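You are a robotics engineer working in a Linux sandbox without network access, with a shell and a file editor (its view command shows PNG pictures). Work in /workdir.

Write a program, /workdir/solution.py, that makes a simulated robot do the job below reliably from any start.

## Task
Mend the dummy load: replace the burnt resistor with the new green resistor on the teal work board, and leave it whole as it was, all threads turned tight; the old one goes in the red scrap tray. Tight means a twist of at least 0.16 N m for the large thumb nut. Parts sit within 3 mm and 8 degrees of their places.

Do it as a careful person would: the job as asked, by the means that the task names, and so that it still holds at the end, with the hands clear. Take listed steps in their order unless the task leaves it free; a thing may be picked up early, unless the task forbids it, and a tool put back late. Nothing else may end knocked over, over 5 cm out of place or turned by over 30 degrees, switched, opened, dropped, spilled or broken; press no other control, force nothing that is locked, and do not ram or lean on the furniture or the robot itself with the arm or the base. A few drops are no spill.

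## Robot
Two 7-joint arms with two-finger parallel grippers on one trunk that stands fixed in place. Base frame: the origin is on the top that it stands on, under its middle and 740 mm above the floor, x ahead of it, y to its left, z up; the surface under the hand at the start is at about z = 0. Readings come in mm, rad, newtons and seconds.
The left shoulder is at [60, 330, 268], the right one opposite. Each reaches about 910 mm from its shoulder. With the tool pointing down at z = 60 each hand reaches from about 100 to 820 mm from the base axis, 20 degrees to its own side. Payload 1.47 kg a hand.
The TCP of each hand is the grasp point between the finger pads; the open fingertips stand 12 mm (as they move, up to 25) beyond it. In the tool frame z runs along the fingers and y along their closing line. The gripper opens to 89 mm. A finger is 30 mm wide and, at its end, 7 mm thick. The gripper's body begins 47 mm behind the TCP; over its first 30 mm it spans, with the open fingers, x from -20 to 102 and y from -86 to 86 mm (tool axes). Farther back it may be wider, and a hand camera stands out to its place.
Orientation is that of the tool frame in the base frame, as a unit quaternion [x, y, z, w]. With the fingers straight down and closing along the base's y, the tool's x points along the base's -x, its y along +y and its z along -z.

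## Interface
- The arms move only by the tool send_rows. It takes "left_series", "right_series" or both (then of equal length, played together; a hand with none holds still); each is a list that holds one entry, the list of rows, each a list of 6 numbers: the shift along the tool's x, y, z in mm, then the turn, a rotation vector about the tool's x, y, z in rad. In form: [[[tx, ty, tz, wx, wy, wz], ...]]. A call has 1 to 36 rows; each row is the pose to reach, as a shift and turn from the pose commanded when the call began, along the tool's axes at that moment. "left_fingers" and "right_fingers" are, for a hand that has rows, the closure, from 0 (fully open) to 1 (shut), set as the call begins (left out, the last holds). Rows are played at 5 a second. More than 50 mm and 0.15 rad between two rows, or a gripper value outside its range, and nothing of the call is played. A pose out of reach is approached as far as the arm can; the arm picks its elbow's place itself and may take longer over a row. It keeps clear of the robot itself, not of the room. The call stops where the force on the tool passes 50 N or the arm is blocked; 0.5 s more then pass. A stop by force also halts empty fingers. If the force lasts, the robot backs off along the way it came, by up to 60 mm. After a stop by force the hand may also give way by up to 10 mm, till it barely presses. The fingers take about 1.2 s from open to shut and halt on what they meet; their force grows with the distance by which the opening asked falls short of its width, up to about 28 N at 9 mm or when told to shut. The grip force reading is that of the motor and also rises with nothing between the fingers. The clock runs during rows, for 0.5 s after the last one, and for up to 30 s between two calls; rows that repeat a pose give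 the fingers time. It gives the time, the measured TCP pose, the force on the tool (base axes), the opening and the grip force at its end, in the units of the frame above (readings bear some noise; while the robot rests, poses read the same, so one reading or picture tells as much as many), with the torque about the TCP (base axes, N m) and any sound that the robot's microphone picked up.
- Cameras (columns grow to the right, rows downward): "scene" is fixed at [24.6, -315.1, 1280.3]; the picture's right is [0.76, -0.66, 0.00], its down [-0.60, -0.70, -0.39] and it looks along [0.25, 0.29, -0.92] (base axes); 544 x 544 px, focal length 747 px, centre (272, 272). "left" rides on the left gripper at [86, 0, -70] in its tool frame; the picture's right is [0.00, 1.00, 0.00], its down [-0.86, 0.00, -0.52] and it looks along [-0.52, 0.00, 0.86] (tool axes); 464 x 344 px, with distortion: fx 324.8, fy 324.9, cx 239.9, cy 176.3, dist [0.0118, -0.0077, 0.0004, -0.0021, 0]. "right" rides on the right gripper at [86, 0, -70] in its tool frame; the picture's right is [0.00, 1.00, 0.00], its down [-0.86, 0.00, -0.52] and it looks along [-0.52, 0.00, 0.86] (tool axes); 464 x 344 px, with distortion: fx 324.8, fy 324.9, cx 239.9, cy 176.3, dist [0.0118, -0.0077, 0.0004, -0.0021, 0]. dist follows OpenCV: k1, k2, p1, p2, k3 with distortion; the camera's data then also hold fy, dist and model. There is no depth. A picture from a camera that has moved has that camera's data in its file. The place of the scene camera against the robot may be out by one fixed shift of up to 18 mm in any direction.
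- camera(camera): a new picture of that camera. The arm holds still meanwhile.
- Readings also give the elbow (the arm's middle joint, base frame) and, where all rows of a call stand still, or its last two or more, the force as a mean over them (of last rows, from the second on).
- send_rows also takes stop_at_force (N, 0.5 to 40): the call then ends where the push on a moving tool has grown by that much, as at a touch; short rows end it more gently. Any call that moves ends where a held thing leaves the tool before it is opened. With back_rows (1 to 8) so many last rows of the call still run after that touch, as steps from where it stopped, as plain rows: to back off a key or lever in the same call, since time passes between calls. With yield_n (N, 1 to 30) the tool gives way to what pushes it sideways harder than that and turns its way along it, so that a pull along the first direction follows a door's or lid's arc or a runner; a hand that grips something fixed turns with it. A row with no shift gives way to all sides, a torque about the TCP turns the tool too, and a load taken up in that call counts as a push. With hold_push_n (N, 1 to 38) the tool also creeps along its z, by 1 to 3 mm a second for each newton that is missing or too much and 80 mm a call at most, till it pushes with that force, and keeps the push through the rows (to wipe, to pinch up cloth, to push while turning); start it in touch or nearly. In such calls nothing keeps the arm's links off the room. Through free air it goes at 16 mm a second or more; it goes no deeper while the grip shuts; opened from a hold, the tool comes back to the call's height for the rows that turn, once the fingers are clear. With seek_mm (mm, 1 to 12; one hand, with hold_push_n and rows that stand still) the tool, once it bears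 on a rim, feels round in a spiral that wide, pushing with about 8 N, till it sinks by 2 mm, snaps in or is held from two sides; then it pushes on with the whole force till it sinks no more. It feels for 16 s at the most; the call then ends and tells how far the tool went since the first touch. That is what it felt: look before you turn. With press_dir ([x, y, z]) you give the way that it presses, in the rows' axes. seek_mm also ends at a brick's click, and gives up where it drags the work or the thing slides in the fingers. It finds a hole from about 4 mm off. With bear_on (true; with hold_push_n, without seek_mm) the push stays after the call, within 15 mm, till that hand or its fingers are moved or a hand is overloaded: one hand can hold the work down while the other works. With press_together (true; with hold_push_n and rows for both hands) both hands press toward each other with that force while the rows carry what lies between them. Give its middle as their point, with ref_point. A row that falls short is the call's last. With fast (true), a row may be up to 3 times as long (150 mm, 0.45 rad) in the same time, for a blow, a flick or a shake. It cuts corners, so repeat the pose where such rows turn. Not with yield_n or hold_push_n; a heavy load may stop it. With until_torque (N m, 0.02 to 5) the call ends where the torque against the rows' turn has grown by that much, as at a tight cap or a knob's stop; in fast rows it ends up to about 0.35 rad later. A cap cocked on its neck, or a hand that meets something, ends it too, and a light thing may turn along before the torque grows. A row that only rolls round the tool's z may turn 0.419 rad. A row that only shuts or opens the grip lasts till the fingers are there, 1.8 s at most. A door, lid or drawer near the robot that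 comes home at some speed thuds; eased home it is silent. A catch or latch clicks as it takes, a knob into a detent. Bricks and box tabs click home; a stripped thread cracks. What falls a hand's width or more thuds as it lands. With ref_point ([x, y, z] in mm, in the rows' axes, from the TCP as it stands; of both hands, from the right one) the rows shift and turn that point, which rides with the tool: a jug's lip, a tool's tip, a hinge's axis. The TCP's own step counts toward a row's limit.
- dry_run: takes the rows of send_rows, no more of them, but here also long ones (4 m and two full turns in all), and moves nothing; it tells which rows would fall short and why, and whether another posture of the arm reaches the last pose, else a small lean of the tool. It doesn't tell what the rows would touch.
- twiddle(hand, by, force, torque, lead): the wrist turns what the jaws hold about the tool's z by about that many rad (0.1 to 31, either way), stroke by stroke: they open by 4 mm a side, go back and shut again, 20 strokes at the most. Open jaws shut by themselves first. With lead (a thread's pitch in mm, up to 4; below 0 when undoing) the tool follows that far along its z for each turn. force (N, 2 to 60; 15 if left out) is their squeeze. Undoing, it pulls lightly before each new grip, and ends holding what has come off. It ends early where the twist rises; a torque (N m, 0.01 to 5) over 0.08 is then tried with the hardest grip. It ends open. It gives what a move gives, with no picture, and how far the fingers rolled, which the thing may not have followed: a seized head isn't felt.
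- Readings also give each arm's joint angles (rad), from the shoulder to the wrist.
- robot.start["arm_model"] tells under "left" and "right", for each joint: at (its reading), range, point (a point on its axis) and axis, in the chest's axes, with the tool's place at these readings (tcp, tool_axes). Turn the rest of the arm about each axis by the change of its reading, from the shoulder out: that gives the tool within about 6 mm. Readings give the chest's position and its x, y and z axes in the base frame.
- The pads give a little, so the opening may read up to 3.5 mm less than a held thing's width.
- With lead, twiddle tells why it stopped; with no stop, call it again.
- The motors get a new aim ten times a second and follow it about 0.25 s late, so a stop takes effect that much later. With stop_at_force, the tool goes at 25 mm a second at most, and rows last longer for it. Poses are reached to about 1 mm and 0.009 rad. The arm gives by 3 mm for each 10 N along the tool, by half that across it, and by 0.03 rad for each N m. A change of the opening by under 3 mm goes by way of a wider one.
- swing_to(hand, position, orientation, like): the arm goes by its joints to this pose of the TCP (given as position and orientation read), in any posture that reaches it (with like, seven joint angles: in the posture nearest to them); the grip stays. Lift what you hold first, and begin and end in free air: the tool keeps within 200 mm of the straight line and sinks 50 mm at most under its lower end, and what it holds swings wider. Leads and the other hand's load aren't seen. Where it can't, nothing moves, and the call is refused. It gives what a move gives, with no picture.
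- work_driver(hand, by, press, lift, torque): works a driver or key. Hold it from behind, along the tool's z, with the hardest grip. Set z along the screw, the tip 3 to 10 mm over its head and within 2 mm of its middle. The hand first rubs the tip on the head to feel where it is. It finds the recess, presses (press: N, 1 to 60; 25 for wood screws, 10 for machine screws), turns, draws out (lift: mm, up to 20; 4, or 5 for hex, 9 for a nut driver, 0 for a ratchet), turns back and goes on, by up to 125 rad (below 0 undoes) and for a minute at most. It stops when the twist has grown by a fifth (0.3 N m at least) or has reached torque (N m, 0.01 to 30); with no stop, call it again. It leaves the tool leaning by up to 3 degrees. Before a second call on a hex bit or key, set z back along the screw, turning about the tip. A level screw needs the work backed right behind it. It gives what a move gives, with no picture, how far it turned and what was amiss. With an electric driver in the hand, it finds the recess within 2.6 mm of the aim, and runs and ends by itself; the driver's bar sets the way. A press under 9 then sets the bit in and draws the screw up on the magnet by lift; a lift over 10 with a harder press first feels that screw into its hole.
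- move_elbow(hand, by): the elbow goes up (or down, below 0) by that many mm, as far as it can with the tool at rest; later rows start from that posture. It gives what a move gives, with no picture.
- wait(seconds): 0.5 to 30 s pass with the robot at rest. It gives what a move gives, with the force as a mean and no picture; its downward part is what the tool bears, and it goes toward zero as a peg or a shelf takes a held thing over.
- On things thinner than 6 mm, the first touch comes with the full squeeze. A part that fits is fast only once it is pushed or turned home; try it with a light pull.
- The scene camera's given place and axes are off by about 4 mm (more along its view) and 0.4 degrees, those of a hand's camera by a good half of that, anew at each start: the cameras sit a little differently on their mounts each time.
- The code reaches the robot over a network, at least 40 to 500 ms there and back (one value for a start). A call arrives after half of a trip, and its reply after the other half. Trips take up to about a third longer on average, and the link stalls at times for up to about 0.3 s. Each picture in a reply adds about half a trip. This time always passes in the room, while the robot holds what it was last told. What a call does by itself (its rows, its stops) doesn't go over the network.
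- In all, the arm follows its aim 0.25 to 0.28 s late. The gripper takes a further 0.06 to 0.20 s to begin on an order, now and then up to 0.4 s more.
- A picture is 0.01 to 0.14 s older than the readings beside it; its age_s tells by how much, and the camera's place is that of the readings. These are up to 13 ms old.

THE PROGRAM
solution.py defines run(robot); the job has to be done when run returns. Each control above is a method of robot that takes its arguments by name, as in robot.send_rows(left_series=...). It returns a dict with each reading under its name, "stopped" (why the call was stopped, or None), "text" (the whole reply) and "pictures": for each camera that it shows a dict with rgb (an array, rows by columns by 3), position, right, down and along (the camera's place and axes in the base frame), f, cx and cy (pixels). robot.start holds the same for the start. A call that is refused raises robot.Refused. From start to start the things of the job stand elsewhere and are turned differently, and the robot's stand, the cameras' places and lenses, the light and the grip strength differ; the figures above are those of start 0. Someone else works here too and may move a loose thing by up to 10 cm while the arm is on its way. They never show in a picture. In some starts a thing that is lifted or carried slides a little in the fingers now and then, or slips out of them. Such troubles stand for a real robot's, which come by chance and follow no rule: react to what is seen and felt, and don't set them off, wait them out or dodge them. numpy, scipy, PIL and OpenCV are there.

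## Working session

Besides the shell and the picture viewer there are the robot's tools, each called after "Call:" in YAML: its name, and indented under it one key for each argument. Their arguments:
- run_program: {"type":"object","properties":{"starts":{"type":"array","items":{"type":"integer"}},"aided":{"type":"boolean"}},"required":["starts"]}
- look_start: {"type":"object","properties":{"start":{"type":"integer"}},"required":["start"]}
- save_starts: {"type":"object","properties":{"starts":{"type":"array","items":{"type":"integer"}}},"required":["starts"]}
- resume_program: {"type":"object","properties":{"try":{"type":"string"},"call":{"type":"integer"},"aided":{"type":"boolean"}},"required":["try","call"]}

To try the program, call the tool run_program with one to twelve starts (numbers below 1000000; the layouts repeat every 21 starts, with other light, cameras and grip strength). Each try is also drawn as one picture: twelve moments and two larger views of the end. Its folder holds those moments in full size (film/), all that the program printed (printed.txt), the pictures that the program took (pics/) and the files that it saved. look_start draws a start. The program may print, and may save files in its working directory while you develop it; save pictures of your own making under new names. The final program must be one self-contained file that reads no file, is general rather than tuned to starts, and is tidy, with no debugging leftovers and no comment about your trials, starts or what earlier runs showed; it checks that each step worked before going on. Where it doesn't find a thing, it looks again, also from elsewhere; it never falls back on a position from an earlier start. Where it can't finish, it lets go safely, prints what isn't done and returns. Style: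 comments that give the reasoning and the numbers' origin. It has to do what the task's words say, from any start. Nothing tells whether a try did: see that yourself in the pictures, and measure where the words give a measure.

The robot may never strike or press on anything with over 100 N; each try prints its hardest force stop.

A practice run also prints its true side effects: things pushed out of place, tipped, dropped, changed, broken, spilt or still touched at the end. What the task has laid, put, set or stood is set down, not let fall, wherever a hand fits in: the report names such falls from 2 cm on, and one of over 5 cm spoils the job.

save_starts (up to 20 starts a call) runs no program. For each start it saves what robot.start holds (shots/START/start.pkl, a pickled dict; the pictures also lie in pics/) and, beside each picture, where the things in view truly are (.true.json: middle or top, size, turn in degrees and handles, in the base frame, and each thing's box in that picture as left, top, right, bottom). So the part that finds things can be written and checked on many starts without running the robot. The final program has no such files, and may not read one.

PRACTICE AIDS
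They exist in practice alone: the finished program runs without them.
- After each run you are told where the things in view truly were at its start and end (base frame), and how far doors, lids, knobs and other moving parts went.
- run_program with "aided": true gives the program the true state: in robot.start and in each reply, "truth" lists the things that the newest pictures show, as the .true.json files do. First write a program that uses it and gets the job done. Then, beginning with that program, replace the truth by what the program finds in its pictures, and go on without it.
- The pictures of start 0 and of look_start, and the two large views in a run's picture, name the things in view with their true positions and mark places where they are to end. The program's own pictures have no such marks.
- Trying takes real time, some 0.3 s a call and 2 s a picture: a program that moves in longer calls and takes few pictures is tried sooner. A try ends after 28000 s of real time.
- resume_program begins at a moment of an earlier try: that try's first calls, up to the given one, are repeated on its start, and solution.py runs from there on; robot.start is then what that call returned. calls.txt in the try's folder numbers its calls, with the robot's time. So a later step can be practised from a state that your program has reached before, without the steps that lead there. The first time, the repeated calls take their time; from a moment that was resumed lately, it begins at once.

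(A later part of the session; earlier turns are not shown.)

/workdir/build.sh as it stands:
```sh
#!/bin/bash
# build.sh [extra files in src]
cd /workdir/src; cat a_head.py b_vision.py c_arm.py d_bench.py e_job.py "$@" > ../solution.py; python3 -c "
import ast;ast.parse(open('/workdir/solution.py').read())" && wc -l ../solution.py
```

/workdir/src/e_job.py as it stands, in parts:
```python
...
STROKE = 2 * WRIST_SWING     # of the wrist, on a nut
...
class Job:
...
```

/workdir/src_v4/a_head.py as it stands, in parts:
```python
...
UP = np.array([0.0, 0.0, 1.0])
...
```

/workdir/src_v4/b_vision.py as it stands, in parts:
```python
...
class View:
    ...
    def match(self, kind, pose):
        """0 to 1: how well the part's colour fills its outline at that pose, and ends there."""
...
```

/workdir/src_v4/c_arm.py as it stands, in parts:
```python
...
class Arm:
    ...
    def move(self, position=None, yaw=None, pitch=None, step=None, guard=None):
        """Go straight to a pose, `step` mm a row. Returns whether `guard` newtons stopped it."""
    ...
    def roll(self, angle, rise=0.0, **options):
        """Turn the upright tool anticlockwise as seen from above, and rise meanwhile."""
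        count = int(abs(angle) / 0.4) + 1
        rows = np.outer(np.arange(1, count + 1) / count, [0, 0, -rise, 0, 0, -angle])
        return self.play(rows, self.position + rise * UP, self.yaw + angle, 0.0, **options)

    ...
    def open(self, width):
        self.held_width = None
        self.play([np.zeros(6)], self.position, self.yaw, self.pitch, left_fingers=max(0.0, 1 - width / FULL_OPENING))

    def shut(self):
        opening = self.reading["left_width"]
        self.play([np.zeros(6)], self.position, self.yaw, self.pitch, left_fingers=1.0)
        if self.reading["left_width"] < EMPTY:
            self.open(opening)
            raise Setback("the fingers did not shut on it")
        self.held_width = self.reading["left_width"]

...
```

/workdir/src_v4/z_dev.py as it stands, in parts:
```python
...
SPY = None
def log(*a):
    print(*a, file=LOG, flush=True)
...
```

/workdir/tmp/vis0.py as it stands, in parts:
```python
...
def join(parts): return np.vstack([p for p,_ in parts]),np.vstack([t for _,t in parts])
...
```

```bash
cd /workdir && cat > tmp/t61.py <<'EOF'
import re,glob,sys,numpy as np
for f in sorted(sum((glob.glob(f'/workdir/runs/{r}_*/log.txt') for r in sys.argv[1:]),[])):
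    L=open(f).read().split('\n')
    for i,l in enumerate(L):
        if ' twiddle ' in l:
            T=[];j=i+3
            while j<len(L) and 'send_rows {}' in L[j]:
                T.append(float(re.search(r'Tz ([-\d.]+)',L[j]).group(1))); j+=1
            c=next((x for x in L[j:j+12] if 'cand' in x),'')
            m=re.search(r"\[([-\d.]+), ([-\d.]+), ",c); p=re.search(r' p \[ *([-\d.]+) +([-\d.]+)',L[i-1])
            d=np.array(m.groups(),float)-np.array(p.groups(),float) if m else None
            print(f.split('/')[3][4:],re.search(r'rolled: ([-\d.]+)',l).group(1),'d %.1f'%np.linalg.norm(d) if m else '',' '.join('%d'%round(100*t) for t in T))
EOF
python3 tmp/t61.py 026 028
```

```text
start54 0.768 d 0.2 36 35 50 45 36 35
start54 0.768 d 0.6 36 27 27 18 20 17 6 8 4 2 -5 25 39 44 48 34 34
start55 0.803 d 0.9 44 41 35 35 26 28 20 22 23 15 9 5 -3 4 -13 19 38
start55 0.017 d 0.8 34 43 38 31 38 39
start56 0.646 d 0.3 22 50 45 37 40 36 30
start56 0.785 d 0.5 35 30 26 26 23 18 17 8 3 1 -7 6 37 46 43 37
start57 0.192 d 1.1 0 -3 21 41 42 45 44 45 29
start57 0.768 d 0.5 33 26 19 20 20 15 12 7 5 5 -2 -8 23 28 37 33 37 32
start58 0.506 d 0.4 37 36 40 45 37 37
start58 0.384 d 0.9 30 33 12 13 13 16 11 9 5 -3 6 30 35 37 53
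start59 0.175 d 0.9 12 11 4 3 -7 15 34 45 53 43 31 34
start59 0.873 d 0.9 35 41 43 37 46 39
start60 0.017 d 0.1 40 36 42 47 37 28
start60 0.367 d 0.3 29 22 23 18 16 13 6 2 6 -5 20 35 45 37 44 38
start61 0.192 d 0.6 17 16 8 11 2 -3 -7 25 37 33 43 42 39 35
start61 0.96 d 0.8 29 40 44 49 40 39
start64 0.192 d 0.7 10 13 8 3 -2 -5 16 33 36 28 38 36 44
start64 0.89 d 0.6 6 37 39 46 45 43 36
start66 0.942 d 0.5 36 34 35 44 44 39
start66 0.367 d 1.2 25 24 23 22 13 17 7 6 5 -1 -9 24 36 29 54 47 32 34
start69 0.192 d 1.0 -8 16 28 31 49 42 40 41
start69 0.89 d 0.9 36 27 42 38 29 27 33 28
start74 0.96 d 1.2 -7 11 37 38 47 36 30 29
start74 0.297 d 0.6 23 20 10 17 12 3 6 0 -11 24 36 44 46 45 39 38
start121 0.75 d 0.8 0 29 47 38 34 34 31
start121 0.367 d 0.4 37 22 21 24 17 18 14 9 6 -1 -8 16 39 32 41 47 33
start44 0.96 d 1.1 30 50 42 43 39 35
start44 0.785 d 0.6 32 19 24 23 16 15 16 7 1 -1 -10 19 37 45 51 44 32
start46 0.192 d 0.6 13 6 9 2 -3 19 33 38 43 51 41 44
start46 0.89 d 0.4 27 32 41 48 45 33 33
start48 0.297 d 0.4 14 16 15 14 13 3 0 -8 4 31 33 42 35 47 41
start48 0.192 d 3.3 18 10 8 -5 5 2 0 17 26 29 44 51 55 44 40
start48 0.297 d 5.7 19 19 15 12 11 6 2 -10 16 28 22 36 41 25 32 31 34
start48 0.349 d 1.1 11 16 14 6 9 -2 -5 18 33 40 41 48 48 35
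start51 0.192 d 0.9 8 7 3 1 -8 23 26 38 48 45 37 33 30
start51 0.192 d 0.4 14 10 8 2 -2 -4 18 39 40 41 30 35 24 23 22 21 14 9 7 3 3 -4 -6 35
start53 1.065 d 0.1 1 -3 10 37 37 50 34 38 36
start53 0.017 d 0.5 17 39 45 33 34 33 30
start55 0.768 d 0.2 27 30 28 24 23 21 10 13 8 4 -5 3 29 44 34 40
start55 0.035 d 1.1 3 2 -5 12 32 35 47 37 43 37
start57 0.663 d 0.6 -1 2 27 42 36 52 42 36 33
start57 0.768 d 0.2 31 19 30 23 13 20 18 14 7 3 -2 -5 13 34 33 40 49
start59 0.017 d 1.0 36 45 36 44 38 40
start59 0.96 d 0.8 6 -5 -9 30 37 47 47 41 38
start63 0.768 d 0.1 32 33 23 29 26 15 14 4 2 2 -6 -6 23 34 40 52
start63 0.175 d 1.3 3 -4 -7 19 39 45 45 44 32 30
start70 0.175 d 1.0 2 -5 16 34 33 46 53 30 40
start70 0.384 d 2.5 36 19 26 22 21 -7 17 10 8 4 0 8 25 32 39 45 52 53
start70 0.367 d 3.1 18 19 12 10 4 2 -5 -2 28 32 30 42 44 44
start79 0.035 d 0.1 21 32 29 33 23 28 26 23 16 9 8 4 -3 -6 2 28 35
start79 0.384 d 0.8 22 17 20 16 15 13 8 4 0 -9 20 29 40 43 41 48 39
```

```bash
cd /workdir && f() { cut -c1-230 | grep -v "left_fingers': 0.6\|wait " | sed 's/send_rows //; s/q3 [-0-9.]* q7 [-0-9.]* //; s/stopped in row \([0-9]*\) (left hand): the force on the tool changed.*/STOP \1/'; }; sed -n '209,234p' runs/028_start63/log.txt | f; cat > tmp/t62.py <<'EOF'
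import re,glob,sys,numpy as np
for f in sorted(sum((glob.glob(f'/workdir/runs/{r}_*/log.txt') for r in sys.argv[1:]),[])):
    L=open(f).read().split('\n')
    for i,l in enumerate(L):
        m=re.match(r'  grasp (\w+) nut \[ *([-\d.]+) +([-\d.]+) +([-\d.]+) *\].*(err .*)',l)
        if m and float(m.group(4))>105:
            j=i+2; n=0; pulls=[]
            while not L[j].startswith(('==','  !!')):
                n+="'left_fingers': 1.0" in L[j]
                if "'stop_at_force': 3}" in L[j]:
                    s=re.search(r'stopped in row (\d+)',L[j]); pulls.append(s.group(1) if s else 'free')
                j+=1
            if len(pulls)>2 or float(m.group(4))>114 or n>9 or '-v' in sys.argv: print(f.split('/')[3],m.group(1),m.group(4),m.group(5),'strokes',n,pulls,L[j][:50])
EOF
python3 tmp/t62.py 011 020 026 027 028; python3 tmp/t62.py 026 027 028 020 -v | grep -o "strokes.*\]" | sed "s/'[0-9]*'/S/g" | sort | uniq -c
```

```text
#189 t337.1 {} p [364.2 128.1 135.6] yaw -168 F [ 0.4 -0.4  0.7] Tz 0.0 w 36.6 
#190 t338.4 {'left_fingers': 1.0} p [364.  128.9 135.2] yaw -168 F [0.1 1.3 0.2] Tz -0.02 w 24.0 
#191 t341.4 {} p [362.5 126.7 135.3] yaw 101 F [-3.2 -4.4  0.4] Tz 0.02 w 24.0 
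#192 t343.1 {'stop_at_force': 3} p [362.5 127.  137.7] yaw 101 F [-2.4 -2.1  0.1] Tz 0.0 w 24.0 ["STOP 6
#193 t344.1 {} p [362.6 127.  137.7] yaw 101 F [-2.1 -2.9 -1.2] Tz 0.05 w 24.0 
#195 t348.2 {} p [364.  129.4 137.2] yaw -168 F [ 0.1 -0.9 -0.4] Tz 0.01 w 36.0 
#196 t349.6 {'left_fingers': 1.0} p [363.9 129.4 137.1] yaw -168 F [ 0.3  0.2 -0.2] Tz -0.03 w 24.9 
#197 t352.6 {} p [362.3 127.4 137.5] yaw 101 F [-2.7 -5.  -0.7] Tz 0.01 w 23.9 
#198 t354.4 {'stop_at_force': 3} p [363.  127.4 139.6] yaw 101 F [-3.3 -0.9  0.5] Tz 0.02 w 23.9 ["STOP 7
#199 t355.4 {} p [363.1 127.4 139.6] yaw 101 F [-4.  -2.7  0.6] Tz -0.01 w 23.9 
#201 t360.3 {} p [364.  128.5 139.3] yaw -168 F [1.  0.6 0.7] Tz -0.04 w 36.1 
#202 t361.6 {'left_fingers': 1.0} p [363.9 129.  139.1] yaw -168 F [-1.3  2.2  0. ] Tz 0.02 w 24.0 
#203 t364.8 {} p [362.6 127.1 139.2] yaw 101 F [-1.  -3.9 -0.3] Tz 0.01 w 24.0 
#204 t366.8 {'stop_at_force': 3} p [362.7 127.4 141.6] yaw 101 F [-1.4 -1.6 -0.2] Tz 0.01 w 24.0 ["STOP 7
#205 t367.8 {} p [362.8 126.9 139.7] yaw 101 F [-3.  -2.5  0.4] Tz 0.03 w 24.0 
#207 t372.3 {} p [364.4 129.2 139.2] yaw -168 F [ 1.  -0.3 -0.4] Tz 0.0 w 36.2 
#208 t373.7 {'left_fingers': 1.0} p [364.4 129.1 139.1] yaw -168 F [ 0.7 -0.6 -1. ] Tz 0.01 w 24.0 
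#209 t376.6 {} p [362.9 127.2 139.3] yaw 101 F [-2.3 -3.2 -0.1] Tz 0.06 w 24.0 
#210 t379.0 {'stop_at_force': 3} p [362.6 127.6 141.8] yaw 101 F [-1.3 -3.2 -0.9] Tz 0.0 w 24.0 
#211 t380.8 {'stop_at_force': 15} p [363.6 129.  167.7] yaw 101 F [ 0.   0.2 -2. ] Tz -0.01 w 24.0 
== t381 pick_up first nut
  spot first nut [ 346.6 -153.2   18.4] [0.0, 0.0, 1.0] yaw 0 pitch -0
020_start42 second 112.7 err [-0.2  0.3  0.3] tilt 0 strokes 9 ['7', '3', 'free'] == t259 pick_up second nut
020_start47 first 112.7 err [-0.2  0.1  0.3] tilt 0 strokes 9 ['4', '5', 'free'] == t143 pick_up first nut
020_start47 second 112.7 err [-0.1  0.1  0.3] tilt 0 strokes 9 ['2', '4', 'free'] == t270 pick_up second nut
020_start48 second 112.7 err [0.1 0.3 0.3] tilt 0 strokes 9 ['7', '5', 'free'] == t282 pick_up second nut
020_start49 first 112.7 err [0.1 0.2 0.3] tilt 0 strokes 9 ['4', '6', 'free'] == t147 pick_up first nut
020_start49 second 112.7 err [0.2 0.2 0.3] tilt 0 strokes 9 ['5', '5', 'free'] == t282 pick_up second nut
020_start50 first 112.7 err [0.  0.1 0.3] tilt 0 strokes 9 ['4', '5', 'free'] == t150 pick_up first nut
020_start50 second 112.8 err [-0.1  0.1  0.4] tilt 0 strokes 9 ['4', '5', 'free'] == t285 pick_up second nut
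020_start52 first 112.5 err [0.  0.2 0.1] tilt 0 strokes 10 ['5', '9', 'free'] == t151 pick_up first nut
026_start60 second 112.4 err [-0.1 -0.1  0. ] tilt 0 strokes 10 ['7', '9', 'free'] == t306 pick_up second nut
026_start61 first 112.9 err [-0.1  0.   0.5] tilt 0 strokes 9 ['2', '3', 'free'] == t155 pick_up first nut
026_start61 second 112.7 err [-0.1  0.   0.3] tilt 0 strokes 9 ['5', '3', 'free'] == t296 pick_up second nut
026_start66 first 113.1 err [0.1 0.1 0.7] tilt 0 strokes 9 ['2', '3', 'free'] == t144 pick_up first nut
026_start69 first 112.7 err [-0.1  0.2  0.3] tilt 0 strokes 9 ['2', '3', 'free'] == t131 pick_up first nut
026_start69 second 112.7 err [-0.   0.2  0.3] tilt 0 strokes 9 ['3', '3', 'free'] == t252 pick_up second nut
027_start100 first 113. err [-0.2  0.1  0.6] tilt 0 strokes 9 ['5', '3', 'free'] == t148 pick_up first nut
027_start100 second 112.8 err [-0.1  0.1  0.4] tilt 0 strokes 9 ['4', '3', 'free'] == t282 pick_up second nut
027_start121 first 112.8 err [0.1 0.4 0.4] tilt 0 strokes 9 ['3', '2', 'free'] == t161 pick_up first nut
027_start58 first 113.1 err [-0.   0.1  0.7] tilt 0 strokes 9 ['3', '4', 'free'] == t151 pick_up first nut
027_start58 second 113.2 err [-0.1  0.1  0.8] tilt 0 strokes 9 ['5', '4', 'free'] == t290 pick_up second nut
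027_start63 second 112.7 err [-0.1  0.2  0.3] tilt 0 strokes 9 ['5', '3', 'free'] == t253 pick_up second nut
027_start65 second 112.7 err [-0.1  0.   0.3] tilt 0 strokes 9 ['5', '3', 'free'] == t255 pick_up second nut
027_start67 first 113.1 err [-0.1 -0.1  0.7] tilt 0 strokes 9 ['3', '3', 'free'] == t133 pick_up first nut
027_start67 second 113.1 err [-0.1 -0.1  0.7] tilt 0 strokes 9 ['4', '3', 'free'] == t255 pick_up second nut
027_start70 first 112.9 err [0.1 0.3 0.5] tilt 0 strokes 9 ['5', '5', 'free'] == t143 pick_up first nut
028_start121 first 112.8 err [-0.1  0.   0.4] tilt 0 strokes 9 ['3', '2', 'free'] == t161 pick_up first nut
028_start121 second 112.8 err [0.1 0.  0.4] tilt 0 strokes 9 ['4', '3', 'free'] == t308 pick_up second nut
028_start44 first 112.6 err [0.1 0.2 0.2] tilt 0 strokes 12 ['2', '3', '3', '6', 'free'] == t180 pick_up first nut
028_start44 second 112.5 err [-0.2  0.2  0.1] tilt 0 strokes 11 ['4', '9', '7', 'free'] == t336 pick_up second nut
028_start46 first 113. err [-0.1  0.3  0.6] tilt 0 strokes 9 ['4', '5', 'free'] == t137 pick_up first nut
028_start46 second 113.1 err [-0.1  0.3  0.7] tilt 0 strokes 9 ['5', '5', 'free'] == t264 pick_up second nut
028_start48 second 116.2 err [ 4.2 -1.3  3.8] tilt 0 strokes 9 ['6', '4', '5', '5', '7', '5', 'free'] == t1051 pick_up second nut
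028_start48 second 116.7 err [ 5.2 -0.3  4.3] tilt 0 strokes 10 ['5', '4', '5', '4', '4', '5', '2', '8', 'free'] == t1349 pick_up second nut
028_start51 second 112.8 err [-0.  -0.1  0.4] tilt 0 strokes 9 ['3', '4', 'free'] == t268 pick_up second nut
028_start53 first 112.8 err [-0.1  0.1  0.4] tilt 0 strokes 9 ['3', '3', 'free'] == t130 pick_up first nut
028_start53 second 112.9 err [-0.2  0.1  0.5] tilt 0 strokes 9 ['2', '3', 'free'] == t251 pick_up second nut
028_start55 first 112.9 err [-0.  -0.   0.5] tilt 0 strokes 9 ['4', '2', 'free'] == t133 pick_up first nut
028_start55 second 112.7 err [-0.1 -0.   0.3] tilt 0 strokes 9 ['4', '3', 'free'] == t256 pick_up second nut
028_start63 first 118.4 err [-0.1  0.1  0. ] tilt 0 strokes 14 ['4', '3', '3', '6', '4', '4', '6', '6', '5', '4', '4', '3', '4', '3']   !! pick_up Setback('it does not come off its stu
028_start63 first 118.4 err [1.9 0.1 0. ] tilt 0 strokes 5 ['4', '6', '7', '7', 'free'] == t381 pick_up first nut
028_start70 second 115.4 err [ 3.3 -0.7  3. ] tilt 0 strokes 9 ['3', '5', '3', '6', '6', 'free'] == t961 pick_up second nut
      2 strokes 10 [S, S, 'free']
      1 strokes 10 [S, S, S, S, S, S, S, S, 'free']
      1 strokes 11 [S, S, S, 'free']
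      1 strokes 12 [S, S, S, S, 'free']
      1 strokes 14 [S, S, S, S, S, S, S, S, S, S, S, S, S, S]
      1 strokes 5 [S, S, S, S, 'free']
     56 strokes 9 [S, 'free']
     32 strokes 9 [S, S, 'free']
      1 strokes 9 [S, S, S, S, S, 'free']
      1 strokes 9 [S, S, S, S, S, S, 'free']
```

```bash
cd /workdir && sed -n '68,72p;84,90p' runs/028_start63/calls.txt | cut -c1-160; cat src/x_torque.py; cat > src/x_loose.py <<'EOF'

def practice(robot):
    job = Job(robot); arm = job.arm
    def show(tag):
        r = arm.reading; print(tag, np.array(r['left_position']), np.array(r['left_wrist_force']), r['left_wrist_torque'][2], r['left_width'], (r['stopped'] or '')[:20])
    def truth():
        robot.camera(camera='left'); print('   nut', [(t['centre'], t.get('tilt'), t.get('yaw')) for t in SPY.truth if 'nut' in t['name']])
    show('start'); truth()
    arm.held_width = arm.reading['left_width']
    start = arm.position
    for k in range(6):
        arm.move(start + 0.5 * (k + 1) * UP); show('up %d' % k)
    truth()
    arm.move(start); show('back')
    for k in range(12):
        arm.roll(0.39, 0.06 + 0.1 * (k < 10)); show('roll %d' % k)
    truth()
    start = arm.position
    for k in range(6):
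        arm.move(start + 0.5 * (k + 1) * UP); show('up %d' % k)
    truth()
EOF
./build.sh z_dev.py x_loose.py
```

```text
68 123.6 s send_rows
69 126.0 s send_rows
70 128.1 s send_rows
71 129.7 s wait
72 131.0 s send_rows
84 145.8 s camera
85 148.0 s send_rows
86 149.5 s send_rows
87 152.5 s send_rows
88 154.1 s send_rows
89 155.0 s send_rows
90 156.2 s send_rows


def practice(robot):
    job = Job(robot); arm = job.arm
    def nut(c):
        T = robot.r.camera(camera='left')['truth']
        return min([t for t in T if t['name'] == 'large thumb nut'], key=lambda t: gap(t['centre'], c))['yaw']
    def tz(n=3): return [robot.wait(seconds=0.5)['left_wrist_torque'][2] for _ in range(n)]
    c = at_height([364.3, 29.0], NUT_HOME)
    arm.open(47); arm.travel(at_height(c, TRAVEL), outward(c)); arm.move(c + 18 * UP, guard=6)
    print('nut', nut(c), 'zero', tz(6))
    # the twist against the hand's angle, over more than one flat
    arm.shut(); print('shut', arm.held_width, tz())
    for k in range(24):
        arm.roll(-0.05)
        first = arm.reading['left_wrist_torque'][2]
        print('hand %.0f' % np.degrees(arm.yaw), first, tz(2), 'w', arm.reading['left_width'], nut(c) if k % 2 else '', arm.reading.get('sound') or '')
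    arm.open(36); print('open', nut(c))
    arm.open(47); arm.rise()
1736 ../solution.py
```

Call:
resume_program:
  try: "runs/028_start63"
  call: 86
  aided: true

```text
start 63: the program ran to its end; ended at 172 s after 29 calls; force stops 0; side effects: load nut0 is still touched; picture: runs/029_start63/film.png
truly, at the start (base frame, mm): green resistor middle [233.0, -31.0, 41.0], turned -142.0 degrees; vented cover middle [364.0, 86.0, 68.0], turned -90.0 degrees; large thumb nut middle [364.0, 129.0, 110.0], turned -90.0 degrees; large thumb nut middle [364.0, 43.0, 110.0], turned -90.0 degrees; red scrap tray top [439.0, -119.0, 13.0], turned 90.0 degrees; dummy load base middle [364.0, 78.0, 64.0], turned -90.0 degrees; teal work board middle [374.0, 86.0, 12.0], turned -90.0 degrees; red scrap tray middle [439.0, -119.0, 22.0], turned -90.0 degrees; dummy load leaflet middle [661.0, 75.0, 133.0], turned -87.0 degrees; green t-shirt middle [329.0, -368.0, 42.0], its own corners (two of the hem, then the upper outer ends) [[293.0, -247.0, 2.0], [195.0, -401.0, 11.0], [265.0, -426.0, 11.0], [343.0, -314.0, 1.0]], the middle of its top edge [277.0, -473.0, 8.0], 12% lying open; orange t-shirt middle [278.0, 548.0, 51.0], its own corners (two of the hem, then the upper outer ends) [[279.0, 634.0, 1.0], [250.0, 596.0, 2.0], [187.0, 470.0, 1.0], [207.0, 614.0, 1.0]], the middle of its top edge [241.0, 494.0, 77.0], 11% lying open; folded blue t-shirt middle [582.0, 537.0, 29.0], turned -89.0 degrees
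truly, at the end (base frame, mm): green resistor middle [233.0, -31.0, 41.0], turned -142.0 degrees; vented cover middle [364.0, 86.0, 68.0], turned -90.0 degrees; large thumb nut middle [364.0, 129.0, 120.0], turned 77.0 degrees; large thumb nut middle [364.0, 43.0, 110.0], turned -90.0 degrees; red scrap tray top [439.0, -119.0, 13.0], turned 90.0 degrees; dummy load base middle [364.0, 78.0, 64.0], turned -90.0 degrees; teal work board middle [374.0, 86.0, 12.0], turned -90.0 degrees; red scrap tray middle [439.0, -119.0, 22.0], turned -90.0 degrees; dummy load leaflet middle [661.0, 75.0, 133.0], turned -87.0 degrees; orange t-shirt middle [278.0, 548.0, 51.0], its own corners (two of the hem, then the upper outer ends) [[279.0, 634.0, 1.0], [250.0, 596.0, 2.0], [187.0, 470.0, 1.0], [207.0, 614.0, 1.0]], the middle of its top edge [241.0, 494.0, 77.0], 11% lying open
start [363.8 129.1 136.3] [-0.8  0.4  0.8] -0.02 24.1 
   nut [([364.0, 129.0, 116.0], 0, 169.0), ([364.0, 43.0, 110.0], 0, -90.0)]
up 0 [363.8 129.1 136.3] [0.2 1.4 0.6] 0.0 24.1 
up 1 [363.8 129.1 136.4] [ 0.7  0.5 -1.6] 0.01 24.1 
up 2 [364.1 128.6 139. ] [ 0.4  0.6 -0.4] 0.01 24.1 
up 3 [363.7 129.  138. ] [ 0.4  0.2 -0.7] -0.01 24.1 
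up 4 [363.7 129.  139. ] [-0.3 -0.1 -0.1] -0.01 24.1 
up 5 [363.6 129.  138.9] [0.6 0.4 0.1] -0.01 24.1 
   nut [([364.0, 129.0, 119.0], 0, 169.0), ([364.0, 43.0, 110.0], 0, -90.0)]
back [363.6 128.8 136.3] [-0.3  0.2  0.2] 0.02 24.1 
roll 0 [363.6 128.9 136.3] [-0.6  0.2  1. ] 0.0 24.1 
roll 1 [363.7 128.9 136.3] [-0.2  1.   0.1] 0.0 24.1 
roll 2 [363.9 128.9 136.9] [-0.1 -0.5 -0.9] -0.03 24.1 
roll 3 [363.9 128.9 137.4] [ 0.3  0.2 -0.8] -0.01 24.1 
roll 4 [364.  128.9 137.2] [ 0.3 -0.5 -0.4] -0.02 24.1 
roll 5 [364.2 129.  137.2] [-1.1 -0.3  0.2] 0.03 24.1 
roll 6 [364.2 129.2 138. ] [-0.7 -0.3 -0.5] -0.04 24.1 
roll 7 [364.1 129.  137.5] [-0.6  0.2 -0.8] -0.03 24.1 
roll 8 [364.3 128.7 138. ] [ 0.7  0.5 -0.3] 0.01 24.1 
roll 9 [364.3 128.7 137.7] [-0.2  1.1 -1. ] -0.01 24.1 
roll 10 [364.4 128.8 138.5] [ 0.2  0.3 -1.2] -0.01 24.1 
roll 11 [364.3 128.8 138. ] [-0.3 -0.1 -0.8] 0.01 24.1 
   nut [([364.0, 129.0, 117.0], 0, 78.0), ([364.0, 43.0, 110.0], 0, -90.0)]
up 0 [364.  128.9 138.9] [-0.6  0.3 -1. ] 0.01 24.1 
up 1 [364.  128.8 138.8] [-0.2 -0.1 -0.1] 0.03 24.1 
up 2 [364.8 128.9 139.6] [-1.6 -0.6 -0.8] -0.02 24.1 
up 3 [364.5 129.2 140.5] [ 0.  -0.1 -0.2] -0.04 24.1 
up 4 [364.5 129.1 140.5] [0.1 0.4 0.1] -0.02 24.1 
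up 5 [364.4 129.2 141.5] [ 0.6  1.1 -1.7] -0.04 24.1 
   nut [([364.0, 129.0, 120.0], 0, 77.0), ([364.0, 43.0, 110.0], 0, -90.0)]
wall 41 sim 172 pics 4
```

```bash
cd /workdir && cat > src/x_loose.py <<'EOF'

def practice(robot):
    job = Job(robot); arm = job.arm
    def show(tag):
        r = arm.reading; print(tag, np.array(r['left_position']), np.array(r['left_wrist_force']), r['left_wrist_torque'][2], r['left_width'], (r['stopped'] or '')[:20])
    def truth():
        robot.camera(camera='left'); print('   nut', [(t['centre'], t.get('tilt'), t.get('yaw')) for t in SPY.truth if 'nut' in t['name'] or 'base' in t['name']][::2])
    show('start'); truth()
    arm.held_width = arm.reading['left_width']
    start = arm.position
    for k in range(4):
        arm.move(start + 0.5 * (k + 1) * UP); show('up %d' % k)
    truth()
    arm.move(start); show('back')
    arm.open(36); arm.roll(-STROKE); arm.shut(); show('shut'); truth()
    for k in range(12):
        arm.roll(0.39, 0.06 + 0.3 * (k < 5)); show('roll %d' % k)
    truth()
    start = arm.position
    for k in range(3):
        arm.move(start + 0.5 * (k + 1) * UP); show('up %d' % k)
    truth()
EOF
./build.sh z_dev.py x_loose.py
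```

```text
1737 ../solution.py
```

Call:
resume_program:
  try: "runs/028_start63"
  call: 99
  aided: true

```text
start 63: the program ran to its end; ended at 198 s after 28 calls; force stops 0; side effects: load nut0 is still touched; picture: runs/030_start63/film.png
truly, at the start (base frame, mm): green resistor middle [233.0, -31.0, 41.0], turned -142.0 degrees; vented cover middle [364.0, 86.0, 68.0], turned -90.0 degrees; large thumb nut middle [364.0, 129.0, 110.0], turned -90.0 degrees; large thumb nut middle [364.0, 43.0, 110.0], turned -90.0 degrees; red scrap tray top [439.0, -119.0, 13.0], turned 90.0 degrees; dummy load base middle [364.0, 78.0, 64.0], turned -90.0 degrees; teal work board middle [374.0, 86.0, 12.0], turned -90.0 degrees; red scrap tray middle [439.0, -119.0, 22.0], turned -90.0 degrees; dummy load leaflet middle [661.0, 75.0, 133.0], turned -87.0 degrees; green t-shirt middle [329.0, -368.0, 42.0], its own corners (two of the hem, then the upper outer ends) [[293.0, -247.0, 2.0], [195.0, -401.0, 11.0], [265.0, -426.0, 11.0], [343.0, -314.0, 1.0]], the middle of its top edge [277.0, -473.0, 8.0], 12% lying open; orange t-shirt middle [278.0, 548.0, 51.0], its own corners (two of the hem, then the upper outer ends) [[279.0, 634.0, 1.0], [250.0, 596.0, 2.0], [187.0, 470.0, 1.0], [207.0, 614.0, 1.0]], the middle of its top edge [241.0, 494.0, 77.0], 11% lying open; folded blue t-shirt middle [582.0, 537.0, 29.0], turned -89.0 degrees
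truly, at the end (base frame, mm): green resistor middle [233.0, -31.0, 41.0], turned -142.0 degrees; vented cover middle [364.0, 86.0, 68.0], turned -89.0 degrees; large thumb nut middle [363.0, 130.0, 120.0], turned 78.0 degrees; large thumb nut middle [365.0, 43.0, 110.0], turned -89.0 degrees; red scrap tray top [439.0, -119.0, 13.0], turned 90.0 degrees; dummy load base middle [364.0, 78.0, 64.0], turned -89.0 degrees; teal work board middle [374.0, 86.0, 12.0], turned -90.0 degrees; red scrap tray middle [439.0, -119.0, 22.0], turned -90.0 degrees; dummy load leaflet middle [661.0, 75.0, 133.0], turned -87.0 degrees; orange t-shirt middle [278.0, 548.0, 51.0], its own corners (two of the hem, then the upper outer ends) [[279.0, 634.0, 1.0], [250.0, 596.0, 2.0], [187.0, 470.0, 1.0], [207.0, 614.0, 1.0]], the middle of its top edge [241.0, 494.0, 77.0], 11% lying open
start [362.9 129.8 137.8] [-3.3 -1.6  0.6] -0.03 23.9 
   nut [([363.0, 129.0, 116.0], 0, 170.0), ([364.0, 78.0, 64.0], 0, -89.0)]
up 0 [363.  129.8 137.8] [-3.2  1.9  0.4] 0.01 23.9 
up 1 [363.2 129.4 139.2] [-2.8  1.7  1.2] 0.01 23.9 
up 2 [363.3 129.4 139.2] [-3.5  0.4  1. ] 0.0 23.9 
up 3 [363.3 129.4 139.2] [-2.5  0.5  0. ] 0.0 23.9 
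   nut [([363.0, 129.0, 117.0], 0, 170.0), ([364.0, 78.0, 64.0], 0, -89.0)]
back [363.2 129.5 137.7] [-4.4  0.9  0.2] -0.02 23.9 
shut [364.9 129.4 137.3] [-0.4  0.3 -0.3] 0.03 23.9 
   nut [([363.0, 129.0, 116.0], 0, 170.0), ([364.0, 78.0, 64.0], 0, -89.0)]
roll 0 [364.6 129.5 137.8] [-0.9 -0.1 -0.4] -0.03 23.9 
roll 1 [364.1 129.7 138.3] [-0.7  1.3 -0.3] -0.01 23.9 
roll 2 [363.2 129.9 138.8] [-2.2  3.2 -0.4] 0.02 23.9 
roll 3 [363.  130.1 138.7] [-2.3  1.9  0.7] -0.04 23.9 
roll 4 [362.7 129.9 138.6] [-2.6  2.1 -1.4] 0.02 23.9 
roll 5 [362.4 129.5 138.7] [-4.1  0.5 -0.9] 0.01 23.9 
roll 6 [362.4 128.9 139. ] [-3.7  0.3  0. ] 0.03 23.9 
roll 7 [362.4 128.6 139.2] [-4.7 -1.  -0.9] 0.02 23.9 
roll 8 [362.4 128.7 139.9] [-3.2 -1.  -0.2] -0.01 23.9 
roll 9 [362.8 128.2 139.9] [-3.  -1.5 -0.4] -0.02 23.9 
roll 10 [363.  128.4 140.5] [-3.1 -1.4  0.3] 0.01 23.9 
roll 11 [363.4 128.3 141.3] [-1.2 -3.4 -0.7] -0.02 23.9 
   nut [([363.0, 130.0, 120.0], 0, 78.0), ([364.0, 78.0, 64.0], 0, -89.0)]
up 0 [363.4 128.4 141.3] [-2.3 -2.9  0.2] 0.0 23.9 
up 1 [363.4 128.4 141.3] [-1.6 -2.7 -1.6] -0.01 23.9 
up 2 [363.6 128.3 141.6] [-1.9 -2.7 -0.9] 0.0 23.9 
   nut [([363.0, 130.0, 120.0], 0, 78.0), ([364.0, 78.0, 64.0], 0, -89.0)]
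wall 45 sim 197 pics 5
```

```bash
cd /workdir && cat > src/x_loose.py <<'EOF'

def practice(robot):
    job = Job(robot); arm = job.arm
    def show(tag):
        r = arm.reading; print(tag, np.array(r['left_position']), np.array(r['left_wrist_force']), r['left_wrist_torque'][2], r['left_width'], (r['stopped'] or '')[:20])
    def truth():
        robot.camera(camera='left'); print('   nut', [(t['centre'], t.get('tilt'), t.get('yaw')) for t in SPY.truth if 'nut' in t['name'] or 'base' in t['name']][::2])
    show('start'); truth()
    arm.held_width = arm.reading['left_width']
    start = arm.position
    for h in (1, 2, 3, 2, 3, 4, 6):
        arm.move(start + h * UP); show('up %g' % h)
        arm.reading = robot.wait(seconds=0.5); show('   wait')
        if h > 2: truth()
        arm.move(start); show('back')
    truth()
EOF
./build.sh z_dev.py x_loose.py
```

```text
1731 ../solution.py
```

Call:
resume_program:
  try: "runs/028_start63"
  call: 58
  aided: true

```text
start 63: the program ran to its end; ended at 126 s after 27 calls; force stops 0; side effects: load nut0 is still touched; picture: runs/031_start63/film.png
truly, at the start (base frame, mm): green resistor middle [233.0, -31.0, 41.0], turned -142.0 degrees; vented cover middle [364.0, 86.0, 68.0], turned -90.0 degrees; large thumb nut middle [364.0, 129.0, 110.0], turned -90.0 degrees; large thumb nut middle [364.0, 43.0, 110.0], turned -90.0 degrees; red scrap tray top [439.0, -119.0, 13.0], turned 90.0 degrees; dummy load base middle [364.0, 78.0, 64.0], turned -90.0 degrees; teal work board middle [374.0, 86.0, 12.0], turned -90.0 degrees; red scrap tray middle [439.0, -119.0, 22.0], turned -90.0 degrees; dummy load leaflet middle [661.0, 75.0, 133.0], turned -87.0 degrees; green t-shirt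 middle [329.0, -368.0, 42.0], its own corners (two of the hem, then the upper outer ends) [[293.0, -247.0, 2.0], [195.0, -401.0, 11.0], [265.0, -426.0, 11.0], [343.0, -314.0, 1.0]], the middle of its top edge [277.0, -473.0, 8.0], 12% lying open; orange t-shirt middle [278.0, 548.0, 51.0], its own corners (two of the hem, then the upper outer ends) [[279.0, 634.0, 1.0], [250.0, 596.0, 2.0], [187.0, 470.0, 1.0], [207.0, 614.0, 1.0]], the middle of its top edge [241.0, 494.0, 77.0], 11% lying open; folded blue t-shirt middle [582.0, 537.0, 29.0], turned -89.0 degrees
truly, at the end (base frame, mm): green resistor middle [233.0, -31.0, 41.0], turned -142.0 degrees; vented cover middle [364.0, 87.0, 68.0], turned -90.0 degrees; large thumb nut middle [365.0, 130.0, 115.0], turned -12.0 degrees; large thumb nut middle [364.0, 44.0, 110.0], turned -90.0 degrees; red scrap tray top [439.0, -119.0, 13.0], turned 90.0 degrees; dummy load base middle [364.0, 79.0, 64.0], turned -90.0 degrees; teal work board middle [374.0, 86.0, 12.0], turned -90.0 degrees; red scrap tray middle [439.0, -119.0, 22.0], turned -90.0 degrees; dummy load leaflet middle [661.0, 75.0, 133.0], turned -87.0 degrees; orange t-shirt middle [278.0, 548.0, 51.0], its own corners (two of the hem, then the upper outer ends) [[279.0, 634.0, 1.0], [250.0, 596.0, 2.0], [187.0, 470.0, 1.0], [207.0, 614.0, 1.0]], the middle of its top edge [241.0, 494.0, 77.0], 11% lying open
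start [364.2 129.7 135. ] [-2.6  2.2  1.1] -0.03 23.9 
   nut [([364.0, 129.0, 115.0], 0, -12.0), ([364.0, 78.0, 64.0], 0, -90.0)]
up 1 [364.1 129.6 135. ] [-0.3  2.6 -1.6] 0.04 23.9 
   wait [364.1 129.6 135. ] [-0.5  3.1 -2.8] 0.06 23.9 
back [364.2 129.6 135. ] [-1.3  3.   0.5] 0.04 23.9 
up 2 [364.2 129.6 135. ] [-0.6  1.8 -3.6] 0.02 23.9 
   wait [364.2 129.6 135. ] [ 0.2  4.1 -4.6] 0.01 23.9 
back [364.1 129.6 135. ] [-0.7  0.9 -0.1] 0.04 23.9 
up 3 [364.1 129.6 135. ] [ 2.3 -1.2 -7.8] 0.02 23.9 
   wait [364.1 129.6 135. ] [ 3.1 -0.6 -7.2] 0.01 23.9 
   nut [([364.0, 129.0, 115.0], 0, -12.0), ([364.0, 78.0, 64.0], 0, -90.0)]
back [364.1 129.6 135. ] [-0.9  3.3  0.2] -0.04 23.9 
up 2 [364.1 129.6 135. ] [ 0.5  2.8 -4.1] 0.0 23.9 
   wait [364.1 129.6 135. ] [ 0.7  2.5 -5.2] -0.03 23.9 
back [364.1 129.6 135. ] [-0.7  3.2 -1.9] -0.01 23.9 
up 3 [363.5 129.6 134.7] [  1.9  -1.6 -11. ] 0.01 23.9 
   wait [363.5 129.6 134.7] [ -0.1  -1.5 -12. ] 0.01 23.9 
   nut [([363.0, 129.0, 115.0], 0, -12.0), ([364.0, 78.0, 64.0], 0, -90.0)]
back [363.6 129.6 134.7] [-3.8  2.   0.1] 0.01 23.9 
up 4 [363.  129.5 135. ] [ -0.1  -1.5 -11.1] -0.02 23.9 
   wait [363.3 129.5 135.1] [  0.2  -2.4 -10.7] -0.02 23.9 
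   nut [([363.0, 129.0, 116.0], 0, -12.0), ([364.0, 78.0, 64.0], 0, -90.0)]
back [364.4 130.1 134.9] [-3.7  4.3  0.3] -0.01 23.9 
up 6 [363.8 128.7 136.4] [  0.   -1.7 -14.2] -0.01 23.9 
   wait [363.7 128.7 136.8] [  0.7  -1.8 -14.9] 0.01 23.9 
   nut [([364.0, 128.0, 117.0], 1, -12.0), ([364.0, 78.0, 65.0], 1, -90.0)]
back [364.6 130.9 134.9] [-2.   3.7 -5.5] -0.03 23.9 
   nut [([365.0, 130.0, 115.0], 0, -12.0), ([364.0, 79.0, 64.0], 0, -90.0)]
wall 49 sim 126 pics 6
```

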